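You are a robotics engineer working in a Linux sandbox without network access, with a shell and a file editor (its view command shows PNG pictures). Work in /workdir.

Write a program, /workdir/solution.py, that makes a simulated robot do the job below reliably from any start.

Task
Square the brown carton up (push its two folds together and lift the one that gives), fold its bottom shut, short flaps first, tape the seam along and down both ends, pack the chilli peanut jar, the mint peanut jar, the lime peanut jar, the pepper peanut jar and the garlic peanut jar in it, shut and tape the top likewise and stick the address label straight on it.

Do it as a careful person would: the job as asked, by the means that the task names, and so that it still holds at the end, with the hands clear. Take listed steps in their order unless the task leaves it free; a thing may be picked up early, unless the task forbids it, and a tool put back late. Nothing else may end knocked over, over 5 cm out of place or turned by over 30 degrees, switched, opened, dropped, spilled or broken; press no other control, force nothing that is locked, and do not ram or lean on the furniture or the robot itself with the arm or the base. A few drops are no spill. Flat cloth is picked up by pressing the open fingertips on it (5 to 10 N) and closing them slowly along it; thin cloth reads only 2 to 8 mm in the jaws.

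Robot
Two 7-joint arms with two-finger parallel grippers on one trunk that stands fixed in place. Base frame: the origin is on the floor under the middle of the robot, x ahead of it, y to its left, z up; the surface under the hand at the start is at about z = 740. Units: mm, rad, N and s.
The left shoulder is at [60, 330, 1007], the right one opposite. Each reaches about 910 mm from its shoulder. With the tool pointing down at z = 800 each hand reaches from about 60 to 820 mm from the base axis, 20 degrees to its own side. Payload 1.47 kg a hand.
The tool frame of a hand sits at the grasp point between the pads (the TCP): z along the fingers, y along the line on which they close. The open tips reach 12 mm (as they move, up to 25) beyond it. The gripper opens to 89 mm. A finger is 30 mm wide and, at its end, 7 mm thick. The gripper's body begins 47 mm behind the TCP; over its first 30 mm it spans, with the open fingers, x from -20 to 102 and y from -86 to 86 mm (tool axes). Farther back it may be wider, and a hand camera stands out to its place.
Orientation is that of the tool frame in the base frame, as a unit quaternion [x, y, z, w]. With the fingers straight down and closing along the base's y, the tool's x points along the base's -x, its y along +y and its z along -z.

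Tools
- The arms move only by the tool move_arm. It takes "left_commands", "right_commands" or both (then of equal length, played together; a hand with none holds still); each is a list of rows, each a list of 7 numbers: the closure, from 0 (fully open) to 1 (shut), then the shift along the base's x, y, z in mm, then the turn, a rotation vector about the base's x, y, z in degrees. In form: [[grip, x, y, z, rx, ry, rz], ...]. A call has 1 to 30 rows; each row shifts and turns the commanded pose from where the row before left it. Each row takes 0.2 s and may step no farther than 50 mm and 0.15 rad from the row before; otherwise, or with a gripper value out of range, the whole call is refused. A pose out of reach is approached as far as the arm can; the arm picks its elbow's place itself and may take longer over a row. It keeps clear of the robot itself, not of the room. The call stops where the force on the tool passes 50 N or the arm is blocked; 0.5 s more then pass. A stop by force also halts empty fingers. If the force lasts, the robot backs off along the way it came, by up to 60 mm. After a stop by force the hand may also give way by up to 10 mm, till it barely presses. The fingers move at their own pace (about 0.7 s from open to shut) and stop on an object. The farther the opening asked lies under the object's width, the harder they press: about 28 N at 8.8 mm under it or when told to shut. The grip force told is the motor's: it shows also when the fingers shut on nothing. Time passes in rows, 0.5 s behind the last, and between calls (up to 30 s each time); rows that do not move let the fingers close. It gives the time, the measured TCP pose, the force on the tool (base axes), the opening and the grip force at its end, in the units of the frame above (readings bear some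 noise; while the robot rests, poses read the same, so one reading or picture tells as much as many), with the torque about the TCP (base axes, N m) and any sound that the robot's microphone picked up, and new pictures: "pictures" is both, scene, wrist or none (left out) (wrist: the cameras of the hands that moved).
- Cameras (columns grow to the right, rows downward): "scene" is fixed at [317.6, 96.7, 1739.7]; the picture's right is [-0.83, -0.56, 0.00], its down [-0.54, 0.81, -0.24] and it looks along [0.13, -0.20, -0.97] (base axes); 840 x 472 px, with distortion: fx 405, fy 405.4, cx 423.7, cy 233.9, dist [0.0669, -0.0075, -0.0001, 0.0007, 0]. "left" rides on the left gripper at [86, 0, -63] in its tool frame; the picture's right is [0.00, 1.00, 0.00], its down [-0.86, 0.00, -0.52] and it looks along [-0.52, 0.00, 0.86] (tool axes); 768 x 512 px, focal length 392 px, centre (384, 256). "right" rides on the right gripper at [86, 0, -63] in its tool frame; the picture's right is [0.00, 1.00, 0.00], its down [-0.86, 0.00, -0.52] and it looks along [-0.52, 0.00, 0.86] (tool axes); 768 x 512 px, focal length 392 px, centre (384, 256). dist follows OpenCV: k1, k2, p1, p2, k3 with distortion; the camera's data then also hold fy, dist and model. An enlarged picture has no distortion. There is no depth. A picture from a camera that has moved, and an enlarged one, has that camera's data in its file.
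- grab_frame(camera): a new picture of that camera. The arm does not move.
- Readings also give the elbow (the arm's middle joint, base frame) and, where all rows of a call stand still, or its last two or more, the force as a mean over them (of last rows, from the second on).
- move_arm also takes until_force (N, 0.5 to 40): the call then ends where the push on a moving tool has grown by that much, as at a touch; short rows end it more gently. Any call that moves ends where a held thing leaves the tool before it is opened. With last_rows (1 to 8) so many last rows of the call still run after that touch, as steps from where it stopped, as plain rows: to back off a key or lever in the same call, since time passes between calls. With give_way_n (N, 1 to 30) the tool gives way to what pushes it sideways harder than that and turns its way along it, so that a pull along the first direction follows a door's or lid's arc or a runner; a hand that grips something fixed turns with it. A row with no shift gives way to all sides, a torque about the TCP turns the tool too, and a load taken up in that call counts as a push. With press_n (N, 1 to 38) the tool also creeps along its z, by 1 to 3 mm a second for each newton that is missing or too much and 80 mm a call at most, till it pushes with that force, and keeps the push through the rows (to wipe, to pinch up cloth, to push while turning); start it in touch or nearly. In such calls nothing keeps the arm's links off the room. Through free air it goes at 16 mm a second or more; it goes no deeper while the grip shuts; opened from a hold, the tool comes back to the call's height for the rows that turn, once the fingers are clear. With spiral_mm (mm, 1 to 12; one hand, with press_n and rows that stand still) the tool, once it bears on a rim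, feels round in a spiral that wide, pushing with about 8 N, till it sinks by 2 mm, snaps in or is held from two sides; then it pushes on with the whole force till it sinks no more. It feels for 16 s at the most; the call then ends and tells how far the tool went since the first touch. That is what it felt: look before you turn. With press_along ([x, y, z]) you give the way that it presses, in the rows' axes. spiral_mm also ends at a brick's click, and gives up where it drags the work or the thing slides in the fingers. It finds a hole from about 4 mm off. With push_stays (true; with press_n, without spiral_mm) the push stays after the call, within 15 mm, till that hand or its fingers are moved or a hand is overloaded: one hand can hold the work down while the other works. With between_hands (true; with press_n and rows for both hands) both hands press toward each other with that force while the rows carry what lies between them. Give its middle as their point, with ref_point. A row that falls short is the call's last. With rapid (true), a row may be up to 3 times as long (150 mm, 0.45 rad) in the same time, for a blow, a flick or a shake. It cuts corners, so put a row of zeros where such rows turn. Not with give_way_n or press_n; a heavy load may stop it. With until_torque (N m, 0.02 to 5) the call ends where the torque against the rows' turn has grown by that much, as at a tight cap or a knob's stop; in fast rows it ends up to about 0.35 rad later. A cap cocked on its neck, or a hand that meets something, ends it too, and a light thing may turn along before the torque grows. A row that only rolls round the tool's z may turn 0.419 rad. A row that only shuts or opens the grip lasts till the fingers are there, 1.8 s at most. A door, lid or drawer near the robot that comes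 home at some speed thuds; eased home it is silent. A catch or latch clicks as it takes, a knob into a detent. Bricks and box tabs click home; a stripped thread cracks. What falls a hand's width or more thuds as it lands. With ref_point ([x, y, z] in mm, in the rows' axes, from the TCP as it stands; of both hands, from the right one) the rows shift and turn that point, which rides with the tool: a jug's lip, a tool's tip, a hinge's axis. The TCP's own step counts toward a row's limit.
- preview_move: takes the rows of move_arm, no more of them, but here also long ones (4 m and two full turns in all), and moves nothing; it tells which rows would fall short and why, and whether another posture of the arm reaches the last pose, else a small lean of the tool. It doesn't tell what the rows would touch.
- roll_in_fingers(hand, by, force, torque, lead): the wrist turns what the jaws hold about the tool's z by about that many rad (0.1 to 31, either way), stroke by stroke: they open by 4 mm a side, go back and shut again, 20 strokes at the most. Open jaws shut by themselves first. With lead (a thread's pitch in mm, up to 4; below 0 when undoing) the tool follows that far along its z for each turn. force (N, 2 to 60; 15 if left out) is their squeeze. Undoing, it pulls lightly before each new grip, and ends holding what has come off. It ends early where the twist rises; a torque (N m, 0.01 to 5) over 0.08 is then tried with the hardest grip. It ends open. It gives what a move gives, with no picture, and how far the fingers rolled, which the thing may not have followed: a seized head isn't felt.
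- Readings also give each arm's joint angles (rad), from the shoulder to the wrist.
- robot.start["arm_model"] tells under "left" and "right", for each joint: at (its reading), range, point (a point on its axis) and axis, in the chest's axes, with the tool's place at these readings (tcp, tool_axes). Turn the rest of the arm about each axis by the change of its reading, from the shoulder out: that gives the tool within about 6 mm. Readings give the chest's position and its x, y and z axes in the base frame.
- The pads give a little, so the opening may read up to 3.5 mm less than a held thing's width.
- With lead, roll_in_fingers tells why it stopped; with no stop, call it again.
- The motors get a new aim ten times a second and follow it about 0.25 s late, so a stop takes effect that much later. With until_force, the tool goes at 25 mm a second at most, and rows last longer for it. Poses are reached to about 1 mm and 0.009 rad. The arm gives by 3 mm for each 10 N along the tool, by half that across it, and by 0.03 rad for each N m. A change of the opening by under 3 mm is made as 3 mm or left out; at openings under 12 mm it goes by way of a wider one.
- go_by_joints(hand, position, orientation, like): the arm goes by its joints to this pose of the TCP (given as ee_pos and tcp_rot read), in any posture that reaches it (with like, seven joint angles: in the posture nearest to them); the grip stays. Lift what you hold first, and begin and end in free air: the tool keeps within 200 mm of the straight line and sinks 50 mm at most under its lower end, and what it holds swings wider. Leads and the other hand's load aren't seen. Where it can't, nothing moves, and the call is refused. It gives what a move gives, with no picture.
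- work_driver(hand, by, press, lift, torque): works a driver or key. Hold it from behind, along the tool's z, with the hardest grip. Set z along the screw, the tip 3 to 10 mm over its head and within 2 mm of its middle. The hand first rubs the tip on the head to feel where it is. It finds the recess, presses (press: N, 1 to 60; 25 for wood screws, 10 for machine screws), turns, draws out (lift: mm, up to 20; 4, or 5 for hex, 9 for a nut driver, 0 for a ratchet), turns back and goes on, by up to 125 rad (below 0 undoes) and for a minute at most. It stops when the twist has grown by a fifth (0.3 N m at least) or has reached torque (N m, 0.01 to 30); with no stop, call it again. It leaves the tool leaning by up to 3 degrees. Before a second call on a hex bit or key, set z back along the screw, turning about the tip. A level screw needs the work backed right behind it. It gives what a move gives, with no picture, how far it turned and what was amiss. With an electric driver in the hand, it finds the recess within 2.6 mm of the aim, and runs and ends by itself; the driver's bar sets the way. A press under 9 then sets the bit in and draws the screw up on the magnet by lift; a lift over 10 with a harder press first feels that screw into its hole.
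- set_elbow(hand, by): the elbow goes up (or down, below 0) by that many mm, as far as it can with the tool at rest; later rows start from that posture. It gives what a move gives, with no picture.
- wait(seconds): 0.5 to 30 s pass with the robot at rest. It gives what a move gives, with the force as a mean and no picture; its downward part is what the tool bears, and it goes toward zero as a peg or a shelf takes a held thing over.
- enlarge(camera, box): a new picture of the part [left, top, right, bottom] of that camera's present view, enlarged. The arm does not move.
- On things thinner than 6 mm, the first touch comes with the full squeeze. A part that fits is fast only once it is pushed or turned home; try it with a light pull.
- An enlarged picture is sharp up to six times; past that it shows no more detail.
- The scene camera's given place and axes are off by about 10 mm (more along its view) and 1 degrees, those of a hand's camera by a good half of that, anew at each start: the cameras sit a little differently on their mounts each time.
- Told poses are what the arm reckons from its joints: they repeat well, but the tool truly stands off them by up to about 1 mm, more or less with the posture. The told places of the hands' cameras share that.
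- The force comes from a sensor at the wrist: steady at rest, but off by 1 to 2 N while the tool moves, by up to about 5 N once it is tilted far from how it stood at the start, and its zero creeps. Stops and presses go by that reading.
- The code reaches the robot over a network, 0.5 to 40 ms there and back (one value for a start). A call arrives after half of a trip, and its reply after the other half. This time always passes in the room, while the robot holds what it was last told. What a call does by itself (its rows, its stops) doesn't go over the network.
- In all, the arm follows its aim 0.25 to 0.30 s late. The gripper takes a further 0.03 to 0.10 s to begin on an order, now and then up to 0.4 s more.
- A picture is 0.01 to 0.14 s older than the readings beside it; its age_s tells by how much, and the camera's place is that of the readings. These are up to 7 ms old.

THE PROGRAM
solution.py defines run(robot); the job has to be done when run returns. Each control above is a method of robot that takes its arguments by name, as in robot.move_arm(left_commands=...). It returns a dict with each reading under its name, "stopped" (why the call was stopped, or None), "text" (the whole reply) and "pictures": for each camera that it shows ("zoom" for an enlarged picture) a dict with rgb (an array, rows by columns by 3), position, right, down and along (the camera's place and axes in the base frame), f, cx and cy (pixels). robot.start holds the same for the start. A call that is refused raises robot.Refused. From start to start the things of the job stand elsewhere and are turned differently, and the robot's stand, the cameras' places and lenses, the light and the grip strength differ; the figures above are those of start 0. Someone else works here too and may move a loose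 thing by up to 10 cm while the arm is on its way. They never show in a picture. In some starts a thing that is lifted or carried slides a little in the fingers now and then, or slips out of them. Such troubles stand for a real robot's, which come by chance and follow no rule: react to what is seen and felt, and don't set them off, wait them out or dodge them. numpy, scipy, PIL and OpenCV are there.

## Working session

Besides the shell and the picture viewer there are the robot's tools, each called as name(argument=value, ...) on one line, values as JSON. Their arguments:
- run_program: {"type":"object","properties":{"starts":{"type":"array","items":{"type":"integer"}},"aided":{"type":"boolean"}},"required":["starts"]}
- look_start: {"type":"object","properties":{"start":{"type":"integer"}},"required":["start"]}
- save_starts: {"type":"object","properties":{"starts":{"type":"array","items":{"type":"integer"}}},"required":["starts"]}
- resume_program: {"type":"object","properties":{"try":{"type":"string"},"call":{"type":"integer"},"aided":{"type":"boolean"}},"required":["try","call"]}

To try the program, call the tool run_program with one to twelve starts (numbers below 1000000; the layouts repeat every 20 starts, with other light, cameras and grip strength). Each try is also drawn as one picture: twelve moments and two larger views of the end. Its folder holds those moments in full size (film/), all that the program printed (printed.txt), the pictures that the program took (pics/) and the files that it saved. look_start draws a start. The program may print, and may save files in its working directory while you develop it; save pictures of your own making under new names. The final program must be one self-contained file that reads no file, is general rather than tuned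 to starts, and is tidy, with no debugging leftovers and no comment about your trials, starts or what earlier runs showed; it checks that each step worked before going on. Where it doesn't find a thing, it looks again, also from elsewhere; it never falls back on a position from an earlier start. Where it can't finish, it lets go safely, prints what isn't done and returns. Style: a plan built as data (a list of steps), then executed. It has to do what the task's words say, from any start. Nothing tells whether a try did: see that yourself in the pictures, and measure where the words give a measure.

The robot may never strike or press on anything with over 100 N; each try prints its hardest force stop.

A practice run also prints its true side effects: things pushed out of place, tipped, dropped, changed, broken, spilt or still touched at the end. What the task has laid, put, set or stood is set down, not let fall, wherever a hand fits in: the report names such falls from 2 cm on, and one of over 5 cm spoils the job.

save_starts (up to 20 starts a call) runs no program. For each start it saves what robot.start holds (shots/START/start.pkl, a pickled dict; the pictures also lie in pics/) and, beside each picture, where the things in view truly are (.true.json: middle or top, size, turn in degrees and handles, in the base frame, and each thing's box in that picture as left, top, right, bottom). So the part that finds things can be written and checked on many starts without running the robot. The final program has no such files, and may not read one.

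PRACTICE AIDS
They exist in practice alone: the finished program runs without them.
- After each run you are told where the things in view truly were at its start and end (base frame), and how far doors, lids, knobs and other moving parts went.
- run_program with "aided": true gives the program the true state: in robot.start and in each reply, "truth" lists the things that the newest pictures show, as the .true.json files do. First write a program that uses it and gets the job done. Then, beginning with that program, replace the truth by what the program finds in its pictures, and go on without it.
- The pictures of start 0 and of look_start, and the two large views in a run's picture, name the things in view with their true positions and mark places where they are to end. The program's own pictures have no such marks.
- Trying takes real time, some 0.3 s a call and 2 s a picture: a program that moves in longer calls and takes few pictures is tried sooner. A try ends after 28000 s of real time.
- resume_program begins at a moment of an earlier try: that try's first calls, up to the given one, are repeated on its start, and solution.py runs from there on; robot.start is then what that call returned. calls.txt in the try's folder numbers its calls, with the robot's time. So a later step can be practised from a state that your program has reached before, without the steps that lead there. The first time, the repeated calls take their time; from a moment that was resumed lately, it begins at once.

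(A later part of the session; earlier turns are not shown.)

```bash
cd /workdir/my; cat p2_a.py
```

```text
# ---------------------------------------------------------------- the carton

TABLE = 740.0
LONG, SHORT = 117.0, 96.5      # from the carton's middle to the hinges of its short and long flaps
FLAP = 97.0
BOTTOM_UP, UPRIGHT = TABLE + 193.5, TABLE + 98.0   # height of the upper hinges
FOLD_A, FOLD_C = 115.0, -305.0  # the outer folds of the flat carton, from the middle of its lower long wall
WORK = Frame((510, -148, 0), -42)   # where both hands and the tape gun can get at the carton
PACK = Frame((435, -140, 0), -70)   # where the left hand reaches both it and the jars

POSTURES = {
    'lift fold': (0.54, 0.27, 0.2, 1.77, -0.21, 1.21, 0.49),
    'push fold': (0.17, -0.19, -0.3, 2.35, -0.4, 0.91, 1.13),
    'left at flap': (0.2, 0.3, 0.7, 1.6, 0.2, 1.2, -1.5),
    'right at flap': (0.05, 0.0, 0.1, 1.9, 0.08, 1.2, -0.7),
    'right folding': (0.04, 0.17, 0.12, 1.8, 0.08, 1.1, 2.4),
    'left at end': (0.7, -0.28, 0.3, 2.4, -1.4, 0.6, -0.5),
    'left at lying end': (0.4, 0.0, 0.5, 2.4, -2.3, 0.5, 0.0),
    'right at lying end': (-0.3, 0.3, 0.0, 2.1, 0.6, 1.2, -1.3),
    'right at end': (-0.3, 0.75, 0.11, 1.43, 0.8, 1.53, -1.58),
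    'over jars': (0.53, -0.08, 0.05, 1.92, 0.0, 1.3, 0.84),
    'over gun': (-0.3, -0.3, -0.25, 2.45, 0.2, 0.65, 2.4),
}

FLAT_CARTON = Shape('flat carton', [('brown', box((-146, 146), (-306, 114), (1, 8)))], 20)
GUN = Shape('tape gun', [('red', box((-58, 69), (-9, 9), (-15, 14))), ('red', drum(130, 26.5, 36.7, (24,)))], 14)
LABEL = Shape('address label', [('white', box((-57.5, 57.5), (-46, 46), (0,)))], 12)
LIDS = {name: Shape(name + ' jar', [(colour, drum(0, 0, 23.5, (59, 76)))], 12) for name, colour in
        dict(chilli='red', mint='green', lime='yellow', pepper='dark', garlic='purple').items()}
SURVEY = [  # for each hand: its place, its turn about the vertical and its lean
    (((390, 160, 1080), 5, 0), ((400, -150, 1080), 0, 8)),
    (((480, 180, 1060), 15, 25), ((520, -260, 1040), 0, -5)),
    (((560, 60, 1060), 50, 5), ((560, -380, 1060), -35, 22)),
    (((620, 130, 1040), 95, 28), ((600, -330, 1050), -70, 0)),
    (((620, 110, 1060), 140, 5), ((620, -400, 1060), -120, 22)),
]


def standing(carton, top):
    """The squared carton, from the table up to a height over its upper hinges."""
    return Shape('carton', [('brown', box((-LONG - 2, LONG + 2), (-SHORT - 2, SHORT + 2), (TABLE - carton.origin[2], top), 5))], 20)


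def survey(job):
    """Looks over the table from several sides, which calibrates the cameras, and finds the things."""
    arms, shots = job.arms, []
    for stations in SURVEY:
        arms.go(*[[Pose(V(*p), rz(yaw) @ ry(lean) @ DOWN, JAWS)] for p, yaw, lean in stations], rest=1, pictures='wrist')
        shots.append(arms.reply['pictures'])
    views = {}
    for h in HANDS:
        job.mounts[h] = calibrate([shot[h] for shot in shots])
        views[h] = [View(shot[h], job.mounts[h]) for shot in shots]

    def spot(shape, hand, middle, reach, swing):
        frame, fit = locate(views[hand][:4], shape, Frame(middle, 0), reach, swing)
        return frame if fit > 0.3 else job.find(shape, Frame(middle, 0), hand, reach=reach, swing=swing)

    job.carton = spot(FLAT_CARTON, 'right', (480, -140, TABLE), 100, 40)
    job.gun = job.gun_home = spot(GUN, 'right', (410, -540, TABLE + 29), 90, 30)
    job.label = spot(LABEL, 'left', (690, 100, TABLE + 75), 80, 40)
    job.jars = {name: spot(lid, 'left', (460, 130, TABLE + 10), 160, 0) for name, lid in LIDS.items()}


def open_carton(job):
    """Pushes the two folds together, lifts the one that gives and bends the tube past square, so that it stays open."""
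    arms, flat = job.arms, job.carton

    def pusher(y, z, lean, edge=-15):
        return flat.hand((0, y, z), rx(lean - 90) @ ACROSS, part=(edge, 0, tips(0)))

    def lifter(y, z, lean=12):
        return flat.hand((0, y, z), rx(lean) @ AHEAD, part=(0, 6.5, tips(0)))

    def fold_c(angle):
        return FOLD_C + min(135, 220 * (1 - cos(angle)))

    def push(angle, squeeze):
        return pusher(fold_c(angle) - 1 + squeeze, np.interp(angle, [10, 60, 90], [3, 7, 14]),
                      np.interp(angle, [35, 60, 90], [72, 88, 120]))

    def lift(angle, squeeze):
        arm = 230 - squeeze
        return lifter(fold_c(angle) + 193 + arm * cos(angle), 3 + arm * sin(angle) - np.interp(angle, [0, 50, 70], [9, 7, 8]),
                      np.interp(angle, [50, 90], [12, 2]))

    def top(angle, dz):
        return pusher(fold_c(90) + 135 + 230 * cos(angle), 5 + 230 * sin(angle) + dz, 122, 15)

    def over_folds(frame):
        nonlocal flat
        flat = frame
        return dict(left=[lifter(FOLD_A + 12, 105)], right=[pusher(FOLD_C - 12, 105, 72)])

    arms.go(left=[arms.aim['left'].opened(0)], right=[arms.aim['right'].opened(0)])
    arms.swing('left', lifter(FOLD_A + 14, 220), POSTURES['lift fold'])
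    arms.swing('right', pusher(FOLD_C - 14, 220, 72), POSTURES['push fold'])
    flat = job.close_in(FLAT_CARTON, flat, over_folds)
    arms.go(left=[lifter(FOLD_A + 12, 20)], right=[pusher(FOLD_C - 12, 20, 72)], step=20)
    arms.tare(*HANDS)
    arms.go(left=[lifter(FOLD_A + 12, 2.5)], right=[pusher(FOLD_C - 12, 3, 72)], step=8)
    squeeze = 7
    for _ in range(4):
        arms.go(left=[lift(2, squeeze)], right=[push(2, squeeze)], step=4, rest=2)
        missing = 18 - arms.force('left') @ flat.R[:, 1]
        show(arms, 'squeeze %.1f' % squeeze, K=flat)
        if abs(missing) < 2:
            break
        squeeze += np.clip(0.5 * missing, -4, 4)
    along = squeeze
    for angle in range(10, 91, 10):
        squeeze = np.interp(angle, [10, 40], [squeeze, 3])
        arms.go(left=[lift(angle - 5, along), lift(angle, along)], right=[push(angle - 5, squeeze), push(angle, squeeze)],
                step=10, rest=1)
        wanted = np.interp(angle, [10, 30, 50, 70], [10, 5, 5, 6])
        along += 0.5 * (wanted - arms.force('left') @ flat.R @ V(0, cos(angle), sin(angle)))
    show(arms, 'along %.1f' % along, K=flat)

    aside = arms.aim['right'].shifted(flat.R @ V(0, -25, 15))
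    arms.move('right', aside, aside.shifted(flat.R @ V(0, -25, 245)), top(90, 25), top(90, 12))
    arms.tare('right')
    if not arms.move('right', top(90, -12), step=4, until_force=3) and not DRY:
        raise Failed('the carton did not rise')
    dz = arms.place('right')[2] - top(90, 0).p[2] - 3 if not DRY else -3
    arms.move('right', top(90, dz), rest=1)
    aside = arms.aim['left'].shifted(flat.R @ V(0, 30, 15))
    arms.move('left', aside, aside.shifted(flat.R @ V(0, 60, 0)))
    for angle in (100, 110, 120, 127, 115, 100, 91):
        arms.move('right', top(angle, dz), step=10, rest=1)
        dz += 0.25 * (arms.force('right')[2] - 5)
    job.carton = flat.shifted(0, fold_c(90) + 95, LONG + 1)


Clasp = namedtuple('Clasp', 'droop left right')    # how far the hands point down, and where their cameras face


def clasp(hand, middle, roll, half, style):
    """A shut fingertip against one of two opposite walls; the walls face along the frame's y."""
    s, R = 1 if hand == 'left' else -1, getattr(style, hand)
    return middle.hand((0, s * half, 0), ry(roll) @ rx(s * (style.droop - 90)) @ R, part=(0, s * 6.5 * -R[1, 1], tips(0)))


def both_clasp(stations, half, style):
    return {h: [clasp(h, middle, roll, half, style) for middle, roll in stations] for h in HANDS}


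def squeeze_walls(arms, middle, roll, half, style, force=7):
    """Closes both hands on two walls; returns the half distance at which they press with the force given."""
    for _ in range(6):
        arms.go(**both_clasp([(middle, roll)], half, style), step=4, rest=2)
        missing = force - (arms.force('left') - arms.force('right')) @ middle.R[:, 1] / 2
        show(arms, 'half %.1f' % half, K=middle)
        if abs(missing) < 1.2 or DRY:
            return half
        half -= np.clip(0.5 * missing, -3, 3)
    raise Failed('the carton is not between the hands')


def stand_carton(job):
    """Takes the lying tube between both hands and stands it with its bottom flaps up."""
    arms, middle, style = job.arms, job.carton, Clasp(35, AHEAD, AHEAD)
    arms.move('left', clasp('left', middle.shifted(0, 0, 60), -40, 130, style), clasp('left', middle, -40, 110, style))
    arms.tare('left')
    arms.move('left', clasp('left', middle, -40, 97, style), step=4)
    above = arms.aim['right'].shifted(30 * UP)
    arms.move('right', above, above.shifted(middle.R @ V(0, -200, 0)),
              clasp('right', middle.shifted(0, 0, 100), -40, 140, style), clasp('right', middle, -40, 112, style))
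    arms.tare('right')
    half = squeeze_walls(arms, middle, -40, 94, style)
    high = middle.shifted(0, 0, 80)
    there = Frame((490, -170, high.origin[2]), -18)
    down = there.at_height(TABLE + 148)
    arms.go(**both_clasp([(high, -40), (high.toward(there, 0.5), 5), (there, 50)], half, style), step=15, turn=4.5)
    arms.go(**both_clasp([(down, 50)], half, style), step=8, rest=1)
    show(arms, 'down', K=down)
    arms.go(**both_clasp([(down, 50)], 120, style), step=8)
    arms.go(**both_clasp([(down.shifted(0, 0, 40), 10), (down.shifted(0, 0, 190), -10)], 150, style))
    job.carton = there.at_height(BOTTOM_UP)


def carry_carton(job, place):
    """Pinches both short flaps, which squares the carton, and takes it to the place given."""
    arms, shape = job.arms, standing(job.carton, FLAP)
    goal = place.at_height(job.carton.origin[2])

    def pinch(*stations):
        return {h: [frame.hand((u, 0, height), R, opening, part=(0, 0, 0)) for frame, height, opening in stations]
                for h, u, R in (('left', -LONG, rx(-22) @ ACROSS), ('right', LONG, rx(8) @ rz(180) @ ACROSS))}

    for h, (pose,) in pinch((job.carton, 190, 0)).items():
        arms.swing(h, pose, POSTURES[h + ' at flap'])
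    for _ in range(3):
        carton = job.close_in(shape, job.carton, lambda frame: pinch((frame, 170, 56)))
        arms.go(**pinch((carton, 130, 56), (carton, 76, 56)), step=20)
        arms.go(**pinch((carton, 76, 0)))
        show(arms, 'pinched', K=carton)
        if all(arms.opening(h) > 1.5 for h in HANDS) or DRY:
            arms.go(**pinch(*[(carton.toward(goal, t), 82, 0) for t in np.linspace(0, 1, 5)], (goal, 76, 0)), step=10, turn=3, rest=1)
            carton = goal
        show(arms, 'drawn', K=goal)
        arms.go(**pinch((carton, 76, 30)))
        arms.go(**pinch((carton, 130, 30), (carton, 170, 56)), rest=1)
        job.carton = job.find(shape, carton, *HANDS)
        if np.linalg.norm(job.carton.origin - goal.origin) < 14 and abs(job.carton.yaw - goal.yaw) < 6:
            return
    raise Failed('the carton is not at its place')


def on_flap(carton, hinge, inward, R, angle, radius, gap=0, shift=(0, 0, 0), opening=0):
    """The fingertips' end face on a flap that is folded in by the angle given, its middle that far from the hinge."""
    inward = V(*inward)
    along, normal = inward * sin(angle) + UP * cos(angle), UP * sin(angle) - inward * cos(angle)
    corner = min((R @ V(i * 15, j * 6.5, 0) for i in (1, -1) for j in (1, -1)), key=lambda p: p @ (normal - 0.05 * inward))
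    face = unit(np.cross(np.cross(along, normal), R[:, 2]))
    face *= np.sign(face @ (inward + UP))
    p = V(*hinge) + along * (radius + corner @ (face - along)) + normal * (2 + gap - corner @ normal) + V(*shift)
    return carton.hand(p, R, opening)


HOLD_U = -62


def fold_flaps(job):
    """Folds the short flaps, then the long ones. The left hand stays across the seam."""
    arms, carton = job.arms, job.carton

    def far_short(angle, gap=0, up=0, opening=0):
        R = rx(np.interp(angle, [52, 66, 85], [0, 14, 25])) @ ACROSS
        return on_flap(carton, (LONG, -14, 0), (-1, 0, 0), R, angle, 60, gap, (-0.76 * opening, 0, up), opening)

    def near_short(angle, gap=0, up=0):
        return on_flap(carton, (-LONG, 4, 0), (1, 0, 0), rx(-16) @ ry(-27) @ ACROSS, angle, 62, gap, (0, 0, up))

    def left_long(angle, gap=0, up=0, slide=0):
        R = rx(-35 * (1 - slide)) @ ry(-15 * slide) @ ACROSS
        return on_flap(carton, (HOLD_U - 10 * (1 - slide), SHORT, 3), (0, -1, 0), R, angle, 64, gap, (0, -32.5 * slide, up))

    def right_long(angle, gap=0, up=0):
        return on_flap(carton, (45, -SHORT, 3), (0, 1, 0), rx(25) @ ry(10) @ ACROSS, angle, 66, gap, (0, 0, up))

    arms.swing('right', far_short(0, 18, 100), POSTURES['right folding'])
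    arms.go(left=[near_short(0, 18, 65)], right=[far_short(0, 18, 65)])
    arms.go(left=[near_short(0, 15)], right=[far_short(0, 15)], step=20)
    arms.tare(*HANDS)
    for angles in (range(5, 46, 5), range(50, 91, 5)):
        arms.go(left=[near_short(a) for a in angles], right=[far_short(a) for a in angles], step=8, turn=4, rest=1)
        show(arms, 'short', K=carton)
    arms.go(left=[near_short(96)], right=[far_short(90, 2)] + [far_short(90, 3, 0, w) for w in range(12, 73, 10)]
            + [far_short(90, -3, 0, 72)], rest=1)
    show(arms, 'spread', K=carton)

    here = arms.aim['left']
    arms.move('left', here.shifted(carton.R @ V(-25, 10, 50)), here.shifted(carton.R @ V(-25, 40, 115)),
              left_long(0, 20, 60), left_long(0, 12))
    arms.move('left', *[left_long(a) for a in range(10, 81, 10)], step=8, rest=1)
    show(arms, 'left long', K=carton)
    here = arms.aim['right']
    arms.go(left=[left_long(80), left_long(80), left_long(90, -7)],
            right=[here.shifted(carton.R @ V(0, -20, 45)), here.shifted(carton.R @ V(0, -50, 130)),
                   right_long(0, 25, 60), right_long(0, 12)])
    arms.move('right', *[right_long(a) for a in range(10, 91, 10)], step=8, rest=1)
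    show(arms, 'right long', K=carton)
    arms.go(left=[left_long(90, 1, slide=t) for t in (0, 0.25, 0.5, 0.75, 1)] + [left_long(90, -7, slide=1)],
            right=[right_long(90, -5)], turn=5, rest=2)
    arms.press('left', -UP, 18)
    show(arms, 'held', K=carton)
    arms.move('right', right_long(90, 30), right_long(90, 30).shifted(carton.R @ V(30, -110, 110)))
    show(arms, 'right off', K=carton)
```

```bash
cd /workdir/my; cat p2_b.py; cat p2_c.py
```

```text
# ---------------------------------------------------------------- the tape gun
# The gun's own axes, from its handle: x toward the head, y toward the roll, z up as it lies.

ROLLER, ROLLER_RADIUS = V(235.5, -33.5, 0), 12.0
GUN_TAKEN = V(45, 0, 1), ry(-24) @ DOWN        # the TCP on the lying gun
GUN_HELD = V(41.3, -0.3, -3), ry(-37.3) @ DOWN  # and once the gun has settled against the hand
END_WALL, LID = 118.6, 5.0                      # the outer faces, from the carton's middle and its upper hinges


def gun_axes(tilt):
    """The gun upright over the seam; with a positive tilt its head points toward the far end."""
    return np.stack([V(sin(tilt), 0, -cos(tilt)), V(cos(tilt), 0, sin(tilt)), V(0, -1, 0)], 1)


def roller_at(carton, u, z, tilt, push=(0, 0), longer=0):
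    """The pose that has the roller at u, z over the seam while the carton bears on it with the force given."""
    G = gun_axes(tilt)
    lever = G @ (ROLLER + V(longer, 0, 0) - GUN_HELD[0])
    force, soft = V(push[0], 0, push[1]), unit(np.cross(lever, V(0, 1, 0)))
    give = 1.5 * (force @ soft) * soft + 0.55 * force
    return Pose(carton.point(*(V(u, 0, z) - give - lever)), carton.R @ G @ GUN_HELD[1], 0)


def over_gun(gun, up, opening):
    return gun.hand(GUN_TAKEN[0] + up * UP, GUN_TAKEN[1], opening, part=(0, 0, 0))


def take_gun(job):
    arms = job.arms
    arms.swing('right', over_gun(job.gun, 200, 0), POSTURES['over gun'])
    gun = job.close_in(GUN, job.gun, lambda frame: dict(right=[over_gun(frame, 110, 54)]))
    arms.move('right', over_gun(gun, 80, 54), over_gun(gun, 15, 54), step=25)
    arms.tare('right')
    arms.move('right', over_gun(gun, 0, 54), step=5)
    arms.set_jaws('right', 0)
    arms.move('right', over_gun(gun, 60, 0), step=8, rest=2)
    arms.holds['right'] = 'tape gun'
    show(arms, 'gun', ['right'])
    arms.move('right', over_gun(gun, 250, 0), *gun_way(job.carton), step=25, turn=5.5)


def gun_way(carton):
    """The stations at which the gun is turned from lying to upright."""
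    return [Pose(V(500, -450, 1130), rz(90) @ ry(11) @ rx(-30) @ GUN_HELD[1], 0), roller_at(carton, 150, 60, -30)]


FAR, TOP, NEAR = (1, 0), (0, 1), (-1, 0)     # the outward normals (u, z) of the three faces that take tape
ROLLER_END = Shape('roller', [('dark', drum(0, 0, ROLLER_RADIUS, (26,)) @ rx(90).T)], 6)


class Roller:
    """Rolls the gun over the carton's faces, and corrects for each face by what it feels."""

    def __init__(self, arms, carton):
        self.arms, self.carton = arms, carton
        self.longer, self.aside, self.proud = 0.0, 0.0, {FAR: -2.0, TOP: 0.0, NEAR: 0.0}

    def pose(self, face, at, force=0, gap=0, tilt=None):
        """The roller on a face, at a place u along the top or z down an end."""
        spot = V(at, LID) if face == TOP else V(face[0] * END_WALL, at)
        if tilt is None:
            tilt = {FAR: -37, TOP: np.interp(at, [-END_WALL, -80, 0], [28, 15, 0]), NEAR: 73}[face]
        middle = spot + (ROLLER_RADIUS + gap + self.proud[face]) * V(*face)
        return roller_at(self.carton.shifted(0, -self.aside, 0), *middle, tilt, force * V(*face), self.longer)

    def hop(self, *poses):
        self.arms.move('right', *poses, step=14, turn=5)

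    def roll(self, face, *stations, force=6.5):
        """Returns once the roller presses at the last station."""
        for _ in range(8):
            self.arms.move('right', *[self.pose(face, at, force) for at in stations], step=6, turn=3, rest=1)
            felt = (self.arms.force('right') @ self.carton.R)[::2] @ face
            print('[%d] at %.0f felt %.1f longer %.1f' % (self.arms.robot.n, stations[-1], felt, self.longer), V(*self.proud.values()), self.arms.force('right') @ self.carton.R, self.arms.opening('right'), 'left', self.arms.force('left') @ self.carton.R)
            if DRY: return
            excess = np.clip((felt - force) * (1.2 if face == FAR else 0.5), -3.5, 4)
            if face == TOP:
                self.longer += excess
            else:
                self.proud[face] += excess
            if felt > 0.7 * force:
                return
            stations = stations[-1:]
        raise Failed('the roller does not meet the carton')


def sight_roller(job, roller):
    """Shows the roller to the left camera, over the seam, to learn how the gun sits in the fingers."""
    carton, u, gap = job.carton, 40, 22
    job.arms.move('right', roller.pose(TOP, 90, gap=45), roller.pose(TOP, u, gap=gap), step=20, turn=5, rest=1)
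    view, = job.look('left')
    aimed = carton.shifted(u, 0, LID + ROLLER_RADIUS + gap)
    seen, fit = locate([view], ROLLER_END, aimed, 36, 0)
    eye, end = aimed.local(view.place), aimed.local(seen.point(0, -26, 0))
    _, v, z = eye + (end - eye) * eye[0] / (eye[0] - end[0])
    print('   roller', round(fit, 2), 'aside %.1f longer %.1f' % (v + 26, -z))


def brace(job):
    arms, carton = job.arms, job.carton

    def finger(z):
        return carton.hand((-40, 66, z), rx(-42) @ ACROSS, part=(-15, 0, tips(0)))

    arms.move('left', arms.aim['left'].shifted(20 * UP), finger(25), finger(8), step=15)
    arms.tare('left')
    arms.move('left', finger(-5), step=4, rest=2)
    arms.press('left', -UP, 22)


def tape_seam(job, leg):
    """Runs one strip up the far end, along the seam and down the near end, and cuts it off."""
    arms = job.arms
    arms.press('left', -UP, 22)
    carton, fit = locate(job.look('left'), standing(job.carton, LID), job.carton, 20, 4)
    job.carton = carton
    roller = Roller(arms, carton)
    sight_roller(job, roller)
    roller.hop(roller.pose(TOP, END_WALL + 26, gap=25, tilt=-30), roller.pose(FAR, -leg - 6, gap=12))
    arms.tare('right')
    for z in (-leg - 6, -25, -3):
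        roller.roll(FAR, z, force=6)
    roller.hop(roller.pose(FAR, -3, gap=5), roller.pose(FAR, LID + 22, tilt=-30), roller.pose(TOP, END_WALL - 10, gap=10))
    arms.tare('right')
    roller.roll(TOP, END_WALL - 10, force=4.5)
    for u in (80, 45):
        roller.roll(TOP, u)
    brace(job)
    for u in (0, -50, -80, -END_WALL + 14):
        roller.roll(TOP, u)
    roller.hop(roller.pose(TOP, -END_WALL + 14, gap=6), roller.pose(TOP, -END_WALL - 18, gap=3, tilt=50), roller.pose(NEAR, -4, gap=9))
    arms.tare('right')
    for z in (-4, -24, -leg):
        roller.roll(NEAR, z)
    arms.heard = ''
    for z in (-leg, -47):
        arms.move('right', roller.pose(NEAR, z, 4, tilt=55), step=5, turn=2.5)
        for tilt in (47, 44, 41, 38):
            arms.move('right', roller.pose(NEAR, z, 4, tilt=tilt), step=5, turn=2.5, rest=1)
            show(arms, f'cut {tilt}', ['right'], K=job.carton)
            if 'snap' in arms.heard or DRY:
                arms.move('right', roller.pose(NEAR, z, 0, 35, tilt), step=8)
                job.look('left')
                return
    raise Failed('the tape is not cut')


def put_gun_back(job):
    arms, gun, carton = job.arms, job.gun_home, job.carton
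    here = arms.aim['left']
    arms.move('left', here.shifted(20 * UP), here.shifted(V(-60, 130, 130)))
    arms.move('right', roller_at(carton, -170, 50, 25), roller_at(carton, 0, 60, 0), *gun_way(carton)[::-1],
              over_gun(gun, 250, 0), over_gun(gun, 60, 0), step=25, turn=5.5)
    arms.holds['right'] = None
    arms.move('right', over_gun(gun.shifted(-5, 0, 0), 1, 0), step=8, rest=1)
    show(arms, 'gun down', ['right'])
    arms.set_jaws('right', 54)
    arms.move('right', over_gun(gun, 40, 54), over_gun(gun, 220, 54), step=25, rest=1)
    job.gun = job.find(GUN, gun, 'right')
# ---------------------------------------------------------------- turning over, packing


def quarter_turn(job, middle, there, roll, extent, name):
    """Clasps the carton by its end walls, lifts it, rolls it by a quarter turn and sets it down."""
    arms, style = job.arms, Clasp(45, DOWN, AHEAD)
    shape = Shape('carton', [('brown', box(extent[0], (-LONG - 2, LONG + 2), V(0, extent[1]) + TABLE - middle.origin[2], 5))], 20)

    def above(frame):
        return both_clasp([(frame.shifted(0, 0, 130), roll + 10)], END_WALL + 40, style)

    for h, (pose,) in above(middle).items():
        arms.swing(h, pose, POSTURES[h + name])
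    middle = job.close_in(shape, middle, above)
    arms.go(**both_clasp([(middle, roll)], END_WALL + 16, style), step=20)
    arms.tare(*HANDS)
    half = squeeze_walls(arms, middle, roll, END_WALL - 3, style)
    start, end = middle.at_height(TABLE + 178), there.at_height(TABLE + 178)
    arms.go(**both_clasp([(start, roll), (start.toward(end, 0.5), roll + 45), (end, roll + 90)], half, style), step=15, turn=4.5)
    arms.go(**both_clasp([(there.shifted(0, 0, 20), roll + 90)], half, style), step=15)
    arms.go(**both_clasp([(there, roll + 90)], half, style), step=5, rest=1)
    show(arms, 'down', K=there)
    arms.go(**both_clasp([(there, roll + 90)], END_WALL + 6, style), step=5)
    arms.go(**both_clasp([(there.shifted(0, 0, 40), roll + 80)], END_WALL + 22, style), step=20)
    arms.go(**both_clasp([(there.at_height(TABLE + 230), roll + 70), (there.at_height(TABLE + 270), -30)], END_WALL + 40, style))


def turn_over(job):
    """Turns the carton onto its taped bottom, in two quarter turns about its long axis."""
    middle = Frame((*job.carton.origin[:2], TABLE + 130), job.carton.yaw + 90)
    lying = Frame((470, -218, TABLE + 97), 20)
    quarter_turn(job, middle, lying, -40, ((-SHORT - 2, SHORT + 2), 198), ' at end')
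    quarter_turn(job, lying, lying.at_height(TABLE + 68), -55, ((-130, 68), 197), ' at lying end')
    job.carton = Frame((*lying.origin[:2], UPRIGHT), lying.yaw - 90)


JAR_RADIUS, JAR_HEIGHT, JAR_GRIP = 26.0, 76.0, 64.0     # the TCP holds a jar this far over its foot
FLOOR = TABLE + 8
# Each jar's place in the carton: u, v, where the hand's camera faces (all in the carton's axes) and the hand's lean.
SLOTS = {
    'chilli': (61, 4, 154, -11),
    'mint': (-15, 2, -1, -4),
    'lime': (-74, 8, 0, -15),
    'pepper': (18, 52, -89, -14),
    'garlic': (28, -51, 86, -14),
}
FACINGS = range(-195, 106, 15)     # where the left hand's camera can face


def upright_hand(p, facing, lean, opening):
    return Pose(V(*p), rz(facing + 180) @ ry(lean) @ DOWN, opening)


def hand_outline(opening):
    """Points on the fingers, the gripper's body and its camera, in the tool's axes."""
    y, z = opening / 2, tips(opening)
    boxes = [((-15, 15), (s * y, s * (y + 12)), (z - 45, z)) for s in (1, -1)]
    boxes += [((-15, 15), (-y - 42, y + 42), (-70, -30)), ((-25, 25), (-52, 52), (-130, -47)),
              ((75, 110), (-20, 20), (-100, -58)), ((-55, -28), (-20, 20), (-120, -82))]
    return np.vstack([np.stack(np.meshgrid(*[np.linspace(a, b, 5) for a, b in box]), -1).reshape(-1, 3) for box in boxes])


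def best_facing(job, name, jar, lean, wanted):
    """The way to face at a jar that keeps the hand clear of the other jars and the carton."""
    outline = hand_outline(74)

    def merit(facing):
        pose = upright_hand(jar.origin + JAR_GRIP * UP, facing, lean, 74)
        points = pose.p + outline @ pose.R.T
        gaps = [(np.abs(job.carton.local(points)) - (LONG + 4, SHORT + 4, FLAP + 6)).max(1).min() - 5]
        for other, foot in job.jars.items():
            if other != name:
                d = points - foot.origin
                gaps.append(np.maximum(np.hypot(d[:, 0], d[:, 1]) - JAR_RADIUS, d[:, 2] - JAR_HEIGHT).min())
        return min(*gaps, 14) - 0.02 * abs(facing - wanted)

    return max(FACINGS, key=merit)


def pack_jar(job, name):
    arms, carton = job.arms, job.carton
    u, v, facing, lean = SLOTS[name]
    facing += carton.yaw
    slot, over = carton.at_height(FLOOR).shifted(u, v, 0), UPRIGHT + FLAP + 20

    def hand(p, z, facing, opening):
        return upright_hand((*p[:2], z + JAR_GRIP), facing, lean, opening)

    def across(p, facing, opening):
        """The way from where the hand is to above a point, over the carton's flaps."""
        here, job.facing, before = arms.aim['left'].p, facing, job.facing
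        return [hand(here + (p - here) * t, over, before + (facing - before) * t, opening) for t in np.linspace(0, 1, 5)]

    def above(jar):
        way = across(jar.origin, best_facing(job, name, jar, lean, facing), 74)
        near = np.linalg.norm((jar.origin - arms.aim['left'].p)[:2]) < 7
        return dict(left=way * (not near) + [hand(jar.origin, jar.origin[2] + 75, job.facing, 74)])

    foot = job.close_in(LIDS[name], job.jars[name], above, swing=0).origin
    taking = job.facing
    print('jar', name, foot, taking, facing)
    arms.move('left', hand(foot, foot[2] + 45, taking, 74), hand(foot, foot[2], taking, 74), step=12, rest=1)
    arms.set_jaws('left', 0)
    show(arms, 'gripped', ['left'])
    arms.holds['left'] = name + ' jar'
    arms.move('left', hand(foot, foot[2] + 20, taking, 0), step=8, rest=2)
    arms.move('left', *across(slot.origin, facing, 0), step=30, turn=7)
    arms.tare('left')
    arms.move('left', hand(slot.origin, FLOOR + 14, facing, 0), step=15, rest=2)
    touched = arms.move('left', hand(slot.origin, FLOOR - 6, facing, 0), step=3, until_force=3)
    show(arms, 'touch %s' % touched, ['left'])
    arms.holds['left'] = None
    arms.set_jaws('left', 61)
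    arms.move('left', hand(slot.origin, FLOOR + 45, facing, 61), step=10)
    arms.move('left', hand(slot.origin, over, facing, 61), step=25, rest=1)
    job.find(LIDS[name], slot, 'left', reach=24, swing=0)
    del job.jars[name]


def pack_jars(job):
    arms = job.arms
    arms.move('right', arms.aim['right'].shifted(V(0, -120, 30)))
    job.facing = 15
    arms.swing('left', upright_hand((440, 80, 1040), job.facing, 0, 0), POSTURES['over jars'])
    for name in SLOTS:
        pack_jar(job, name)
```

```bash
cd /workdir/my; cat dev2.py true_see.py mk.sh last.sh sv.py vis.py; cat /tmp/tail.py
```

```text
import json, time as _time
np.set_printoptions(precision=1, suppress=True, linewidth=200)
KNOWN = ('time:', 'left_', 'right_', 'chest', 'left joints allow', 'right joints allow')
class Log:
    def __init__(s, robot):
        s._r = robot; s.n = 0; s.start = robot.start; s.Refused = robot.Refused; s.truth = {}
        s._take(robot.start)
        if 'arm_model' not in s.start: s.start = dict(s.start, arm_model=ARM_MODEL)
    def _take(s, r):
        s.seen = []
        for t in r.get('truth', []) or []:
            s.truth[t['name']] = t; s.seen.append(t['name'])
    def __getattr__(s, name):
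        f = getattr(s._r, name)
        def call(**kw):
            r = f(**kw); s.n += 1; s._take(r)
            with open('states.jsonl', 'a') as fh: fh.write(json.dumps({'n': s.n, 'call': name, **{k: v for k, v in r.items() if k not in ('pictures', 'text')}}) + '\n')
            extra = [l for l in r['text'].split('\n') if l and not l.startswith(KNOWN) and 'so far' not in l]
            if extra and name not in ('enlarge','grab_frame'): print(f'   [{s.n} {name}]', ' | '.join(extra).replace('; the commanded pose is now the measured one','').replace('the force on the tool changed by as much as was asked','touch').split('; the commanded')[0][:300])
            return r
        return call
    def carton(s):
        T = s.truth; c = T.get('brown carton') if 'brown carton' in s.seen else None
        o = f"   [{s.n}] carton {c['centre']} yaw {c['yaw']} tilt {c['tilt']} " if c else f'   [{s.n}] '
        c = T.get('brown carton inside') if 'brown carton inside' in s.seen else None
        if c: o += f"in {c['top']} "
        for n in sorted(s.seen, key=lambda n: n.split()[::-1]):
            t = T[n]
            if 'now' in t:
                w = n.split()[2:]
                o += ' ' + w[0][0].upper() + {'wall': 'w', 'top': 't', 'bottom': 'b'}[w[1]] + f"={t['now']:.0f}"
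        print(o.replace('.0',''))
_print = print
def print(*a, **k):
    with open('log.txt', 'a') as f: _print(*a, **k, file=f)
DRY = 'DRY' in globals()
def show(arms, tag='', hs=HANDS, K=None):
    R = np.eye(3) if K is None else K.R
    print(f'[{arms.robot.n}]', tag, *[f"{h[0]} p{arms.place(h) if K is None else K.local(arms.place(h))} F{arms.force(h)@R} w{arms.opening(h)}" for h in hs])
def peek(arms, cam='scene'):
    arms.robot.grab_frame(camera=cam); arms.robot.carton()
def joints(arms):
    print('   q', *[np.round(arms.reply[h + '_joint angles'], 2).tolist() for h in HANDS])
ARM_MODEL = {'left': {'at': [0.4105, -0.53023, 0.03246, 2.07851, 0.01588, 1.59296, -2.70317], 'range': [[-3.05433, 3.05433], [-2.02458, 2.05949], [-3.05433, 3.05433], [-0.05236, 3.15905], [-3.05433, 3.05433], [-1.65806, 3.10669], [-3.05433, 3.05433]], 'point': [[60.0, 330.0, 0.0], [60.0, 330.0, 0.0], [-75.9, 389.1, 252.8], [-35.0, 369.5, 279.3], [272.8, 223.6, 364.4], [272.8, 223.6, 364.4], [341.6, 191.3, 267.4]], 'axis': [[0.0, 0.0, -1.0], [0.3991, 0.9169, 0.0], [0.4637, -0.2018, -0.8627], [0.4246, 0.9052, 0.0164], [-0.905, 0.4249, -0.0223], [0.425, 0.9052, 0.0007], [-0.0004, -0.0005, 1.0]], 'slides': [False, False, False, False, False, False, False], 'tcp': [341.7, 191.4, 117.6], 'tool_axes': [[-1.0, 0.0004, -0.0004], [0.0004, 1.0, 0.0005], [0.0004, 0.0005, -1.0]]}, 'right': {'at': [0.78959, -0.27681, -0.13142, 2.03802, -0.03613, 1.37864, -2.47139], 'range': [[-3.05433, 3.05433], [-2.02458, 2.05949], [-3.05433, 3.05433], [-0.05236, 3.15905], [-3.05433, 3.05433], [-1.65806, 3.10669], [-3.05433, 3.05433]], 'point': [[60.0, -330.0, 0.0], [60.0, -330.0, 0.0], [3.6, -386.9, 281.8], [43.7, -356.2, 296.1], [320.6, -140.4, 306.6], [320.6, -140.4, 306.6], [380.1, -93.2, 209.6]], 'axis': [[0.0, 0.0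, 1.0], [-0.7101, 0.7041, 0.0], [-0.1925, -0.1941, 0.9619], [-0.6151, 0.7876, 0.0358], [0.7693, 0.6096, -0.1912], [-0.621, 0.7838, 0.0004], [-0.0004, 0.0002, -1.0]], 'slides': [False, False, False, False, False, False, False], 'tcp': [380.1, -93.2, 59.8], 'tool_axes': [[-1.0, 0.0003, 0.0004], [0.0003, 1.0, 0.0002], [-0.0004, 0.0002, -1.0]]}}
import pickle
_locate, _calibrate, _Job = locate, calibrate, Job
LOG = None
def true_frame(name, guess):
    T = LOG.truth
    if DRY and not T:
        for c in ('scene', 'left', 'right'): T.update({t['name']: t for t in json.load(open(f'/workdir/shots/{TRY if TRY.isdigit() else TRY.split("start")[1]}/pics/000_{c}.true.json'))['things']})
    z = guess.origin[2]
    if name == 'flat carton': t = T['brown carton']; return Frame((*t['centre'][:2], z), t['yaw'] + 90)
    if name == 'tape gun':
        if DRY and 'red tape gun' not in T: return Frame((411, -552, 769), 0)
        t = T['red tape gun']; return Frame(t['handles'][0], t['yaw'])
    if name == 'address label': t = T[name]; return Frame(t['centre'], guess.yaw + wrap(t['yaw'] + 90 - guess.yaw, 180))
    if name.endswith('jar'): t = T[name.replace('jar', 'peanut jar')]; return Frame(V(*t['centre']) - (0, 0, 38), guess.yaw)
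    if name == 'carton' and not DRY:
        a, b = T['brown carton'], T['brown carton back wall']
        return Frame((*(V(*a['centre']) + b['centre'])[:2] / 2, z), guess.yaw + wrap(a['yaw'] - guess.yaw, 90))
def locate(views, shape, guess, reach, swing):
    try: true = true_frame(shape.name, guess)
    except KeyError: true = None
    if DRY: return (true if true and LOG.n < 7 else guess), 1
    t = _time.time(); frame, fit = _locate(views, shape, guess, reach, swing)
    print(f'[{LOG.n}] see {shape.name} {frame.origin} {frame.yaw:.1f} fit {fit:.2f} moved {np.linalg.norm(frame.origin - guess.origin):.0f}',
          f'err {true.local(frame.origin)} {frame.yaw - true.yaw:.1f}' if true else '', f'{_time.time() - t:.1f}s')
    pickle.dump(dict(views=[(cv2.imencode('.png', v.rgb)[1], v.f, v.middle, v.place, v.axes) for v in views], shape=tuple(shape), guess=(guess.origin, guess.yaw), reach=reach, swing=swing,
                     found=(frame.origin, frame.yaw), true=true and (true.origin, true.yaw)), open(f'see_{LOG.n:03d}_{shape.name.split()[0]}.pkl', 'wb'))
    return frame, fit
if DRY:
    calibrate = lambda pictures: np.zeros(6)
    class View:
        def __init__(s, *a): s.place = V(0, 0, 2000)
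class Job(_Job):
    def __init__(s, robot, state=None):
        global LOG
        LOG = Log(robot); _Job.__init__(s, LOG)
        for h in HANDS:
            if s.arms.aim[h].opening < 30: s.arms.aim[h] = s.arms.aim[h].opened(0)
        if state:
            F = lambda v: Frame(v[1], v[2]) if isinstance(v, tuple) and v[0] == 'F' else {k: F(x) for k, x in v.items()} if isinstance(v, dict) else V(*v) if isinstance(v, list) else v
            for k, v in state.items():
                if k == 'aim': s.arms.aim = {h: Pose(V(*p), np.array(R), o) for h, (p, R, o) in v.items()}
                elif k in ('zero', 'holds'): setattr(s.arms, k, F(v))
                else: setattr(s, k, F(v))
def dump(job):
    F = lambda v: ('F', v.origin.tolist(), float(v.yaw)) if isinstance(v, Frame) else {k: F(x) for k, x in v.items()} if isinstance(v, dict) else v.tolist() if isinstance(v, (np.ndarray, np.floating)) else v
    d = {k: F(v) for k, v in vars(job).items() if k not in ('robot', 'arms')}
    d.update(zero=F(job.arms.zero), holds=job.arms.holds, aim={h: (p.p.tolist(), p.R.tolist(), float(p.opening)) for h, p in job.arms.aim.items()})
    open(f'job_{LOG.n}.txt', 'w').write(repr(d))
def attempt(job, *steps):
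    try:
        for f in steps:
            f, *a = f if isinstance(f, tuple) else (f,)
            f(job, *a); print('==', f.__name__, job.robot.n, 't', round(job.arms.reply['time'])); joints(job.arms); dump(job)
    except (Failed, job.robot.Refused) as e:
        print('FAILED', e); show(job.arms); joints(job.arms); peek(job.arms)
def camera_at(target, distance, yaw, pitch, opening=0):
    R = rz(yaw) @ ry(31.15 - pitch) @ DOWN
    return Pose(V(*target) - R @ V(-0.517, 0, 0.856) * distance - R @ V(86, 0, -63), R, opening)
#!/bin/bash
# usage: my/mk.sh TRY CALL [calls to draw] < tail.py
cd /workdir; cat my/p0_core.py my/p1_*.py my/p2_*.py my/dev2.py my/true_see.py - > solution.py; python3 my/fake.py "$@"
#!/bin/bash
d=$(ls -d /workdir/runs/* | tail -1); echo $d; cat $d/log.txt | cut -c1-${1:-190}; tail -5 $d/printed.txt
exec(open('/workdir/my/vis.py').read())
run=glob.glob(f'/workdir/runs/{sys.argv[1]}*')[0]; ims=[]
for n in sys.argv[4:]:
    for f in sorted(glob.glob(f'{run}/see_{n}*.pkl')):
        d=load(f); ims+=[both(d,k) for k in range(min(2,len(d['views'])))]
sheet(ims,int(sys.argv[2]),int(sys.argv[3]))
import glob,pickle,time,sys
for f in ['/workdir/my/p0_core.py']+sorted(glob.glob('/workdir/my/p1_*.py')+glob.glob('/workdir/my/p2_*.py')): exec(open(f).read())
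np.set_printoptions(precision=1,suppress=True,linewidth=200)
def draw(view,shape,f,im=None,col=(255,255,0)):
    im=view.rgb[:,:,::-1].copy() if im is None else im
    for c,p in shape.parts:
        px=view.pixels(f.origin+p@f.R.T)
        if len(px)>2: cv2.polylines(im,[(np.clip(cv2.convexHull(px.astype(np.float32)),-1e4,1e4)*16).astype(np.int32)],True,col,1,cv2.LINE_AA,4)
    return im
def sheet(ims,cols,w,path='/workdir/my/a.png'):
    ims=[cv2.resize(i if i.ndim==3 else cv2.cvtColor(((i+1)*127).astype(np.uint8),cv2.COLOR_GRAY2BGR),(w,w*i.shape[0]//i.shape[1]),interpolation=cv2.INTER_AREA) for i in ims]
    while len(ims)%cols: ims.append(np.zeros_like(ims[0]))
    cv2.imwrite(path,np.vstack([np.hstack(ims[i:i+cols]) for i in range(0,len(ims),cols)]))
def load(path):
    d=pickle.load(open(path,'rb')); vs=[]
    for png,f,mid,place,axes in d['views']:
        v=View.__new__(View); v.rgb=cv2.imdecode(png,1); v.f,v.middle,v.place,v.axes,v.maps=f,mid,place,axes,{}; vs.append(v)
    d['views']=vs; d['shape']=Shape(*d['shape'])
    for k in ('guess','found','true'): d[k]=d[k] and Frame(*d[k])
    return d
def both(d,k=0):
    v=d['views'][k]; im=draw(v,d['shape'],d['found'],col=(0,0,255))
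    return draw(v,d['shape'],d['true'] or d['guess'],im,(255,255,0))
def run(robot):
    job = Job(robot)
    attempt(job, survey, open_carton, stand_carton, (carry_carton, WORK), fold_flaps, take_gun, (tape_seam, 50), put_gun_back, turn_over, (carry_carton, PACK), pack_jars,
            (carry_carton, WORK), fold_flaps, take_gun, (tape_seam, 38), put_gun_back)
```

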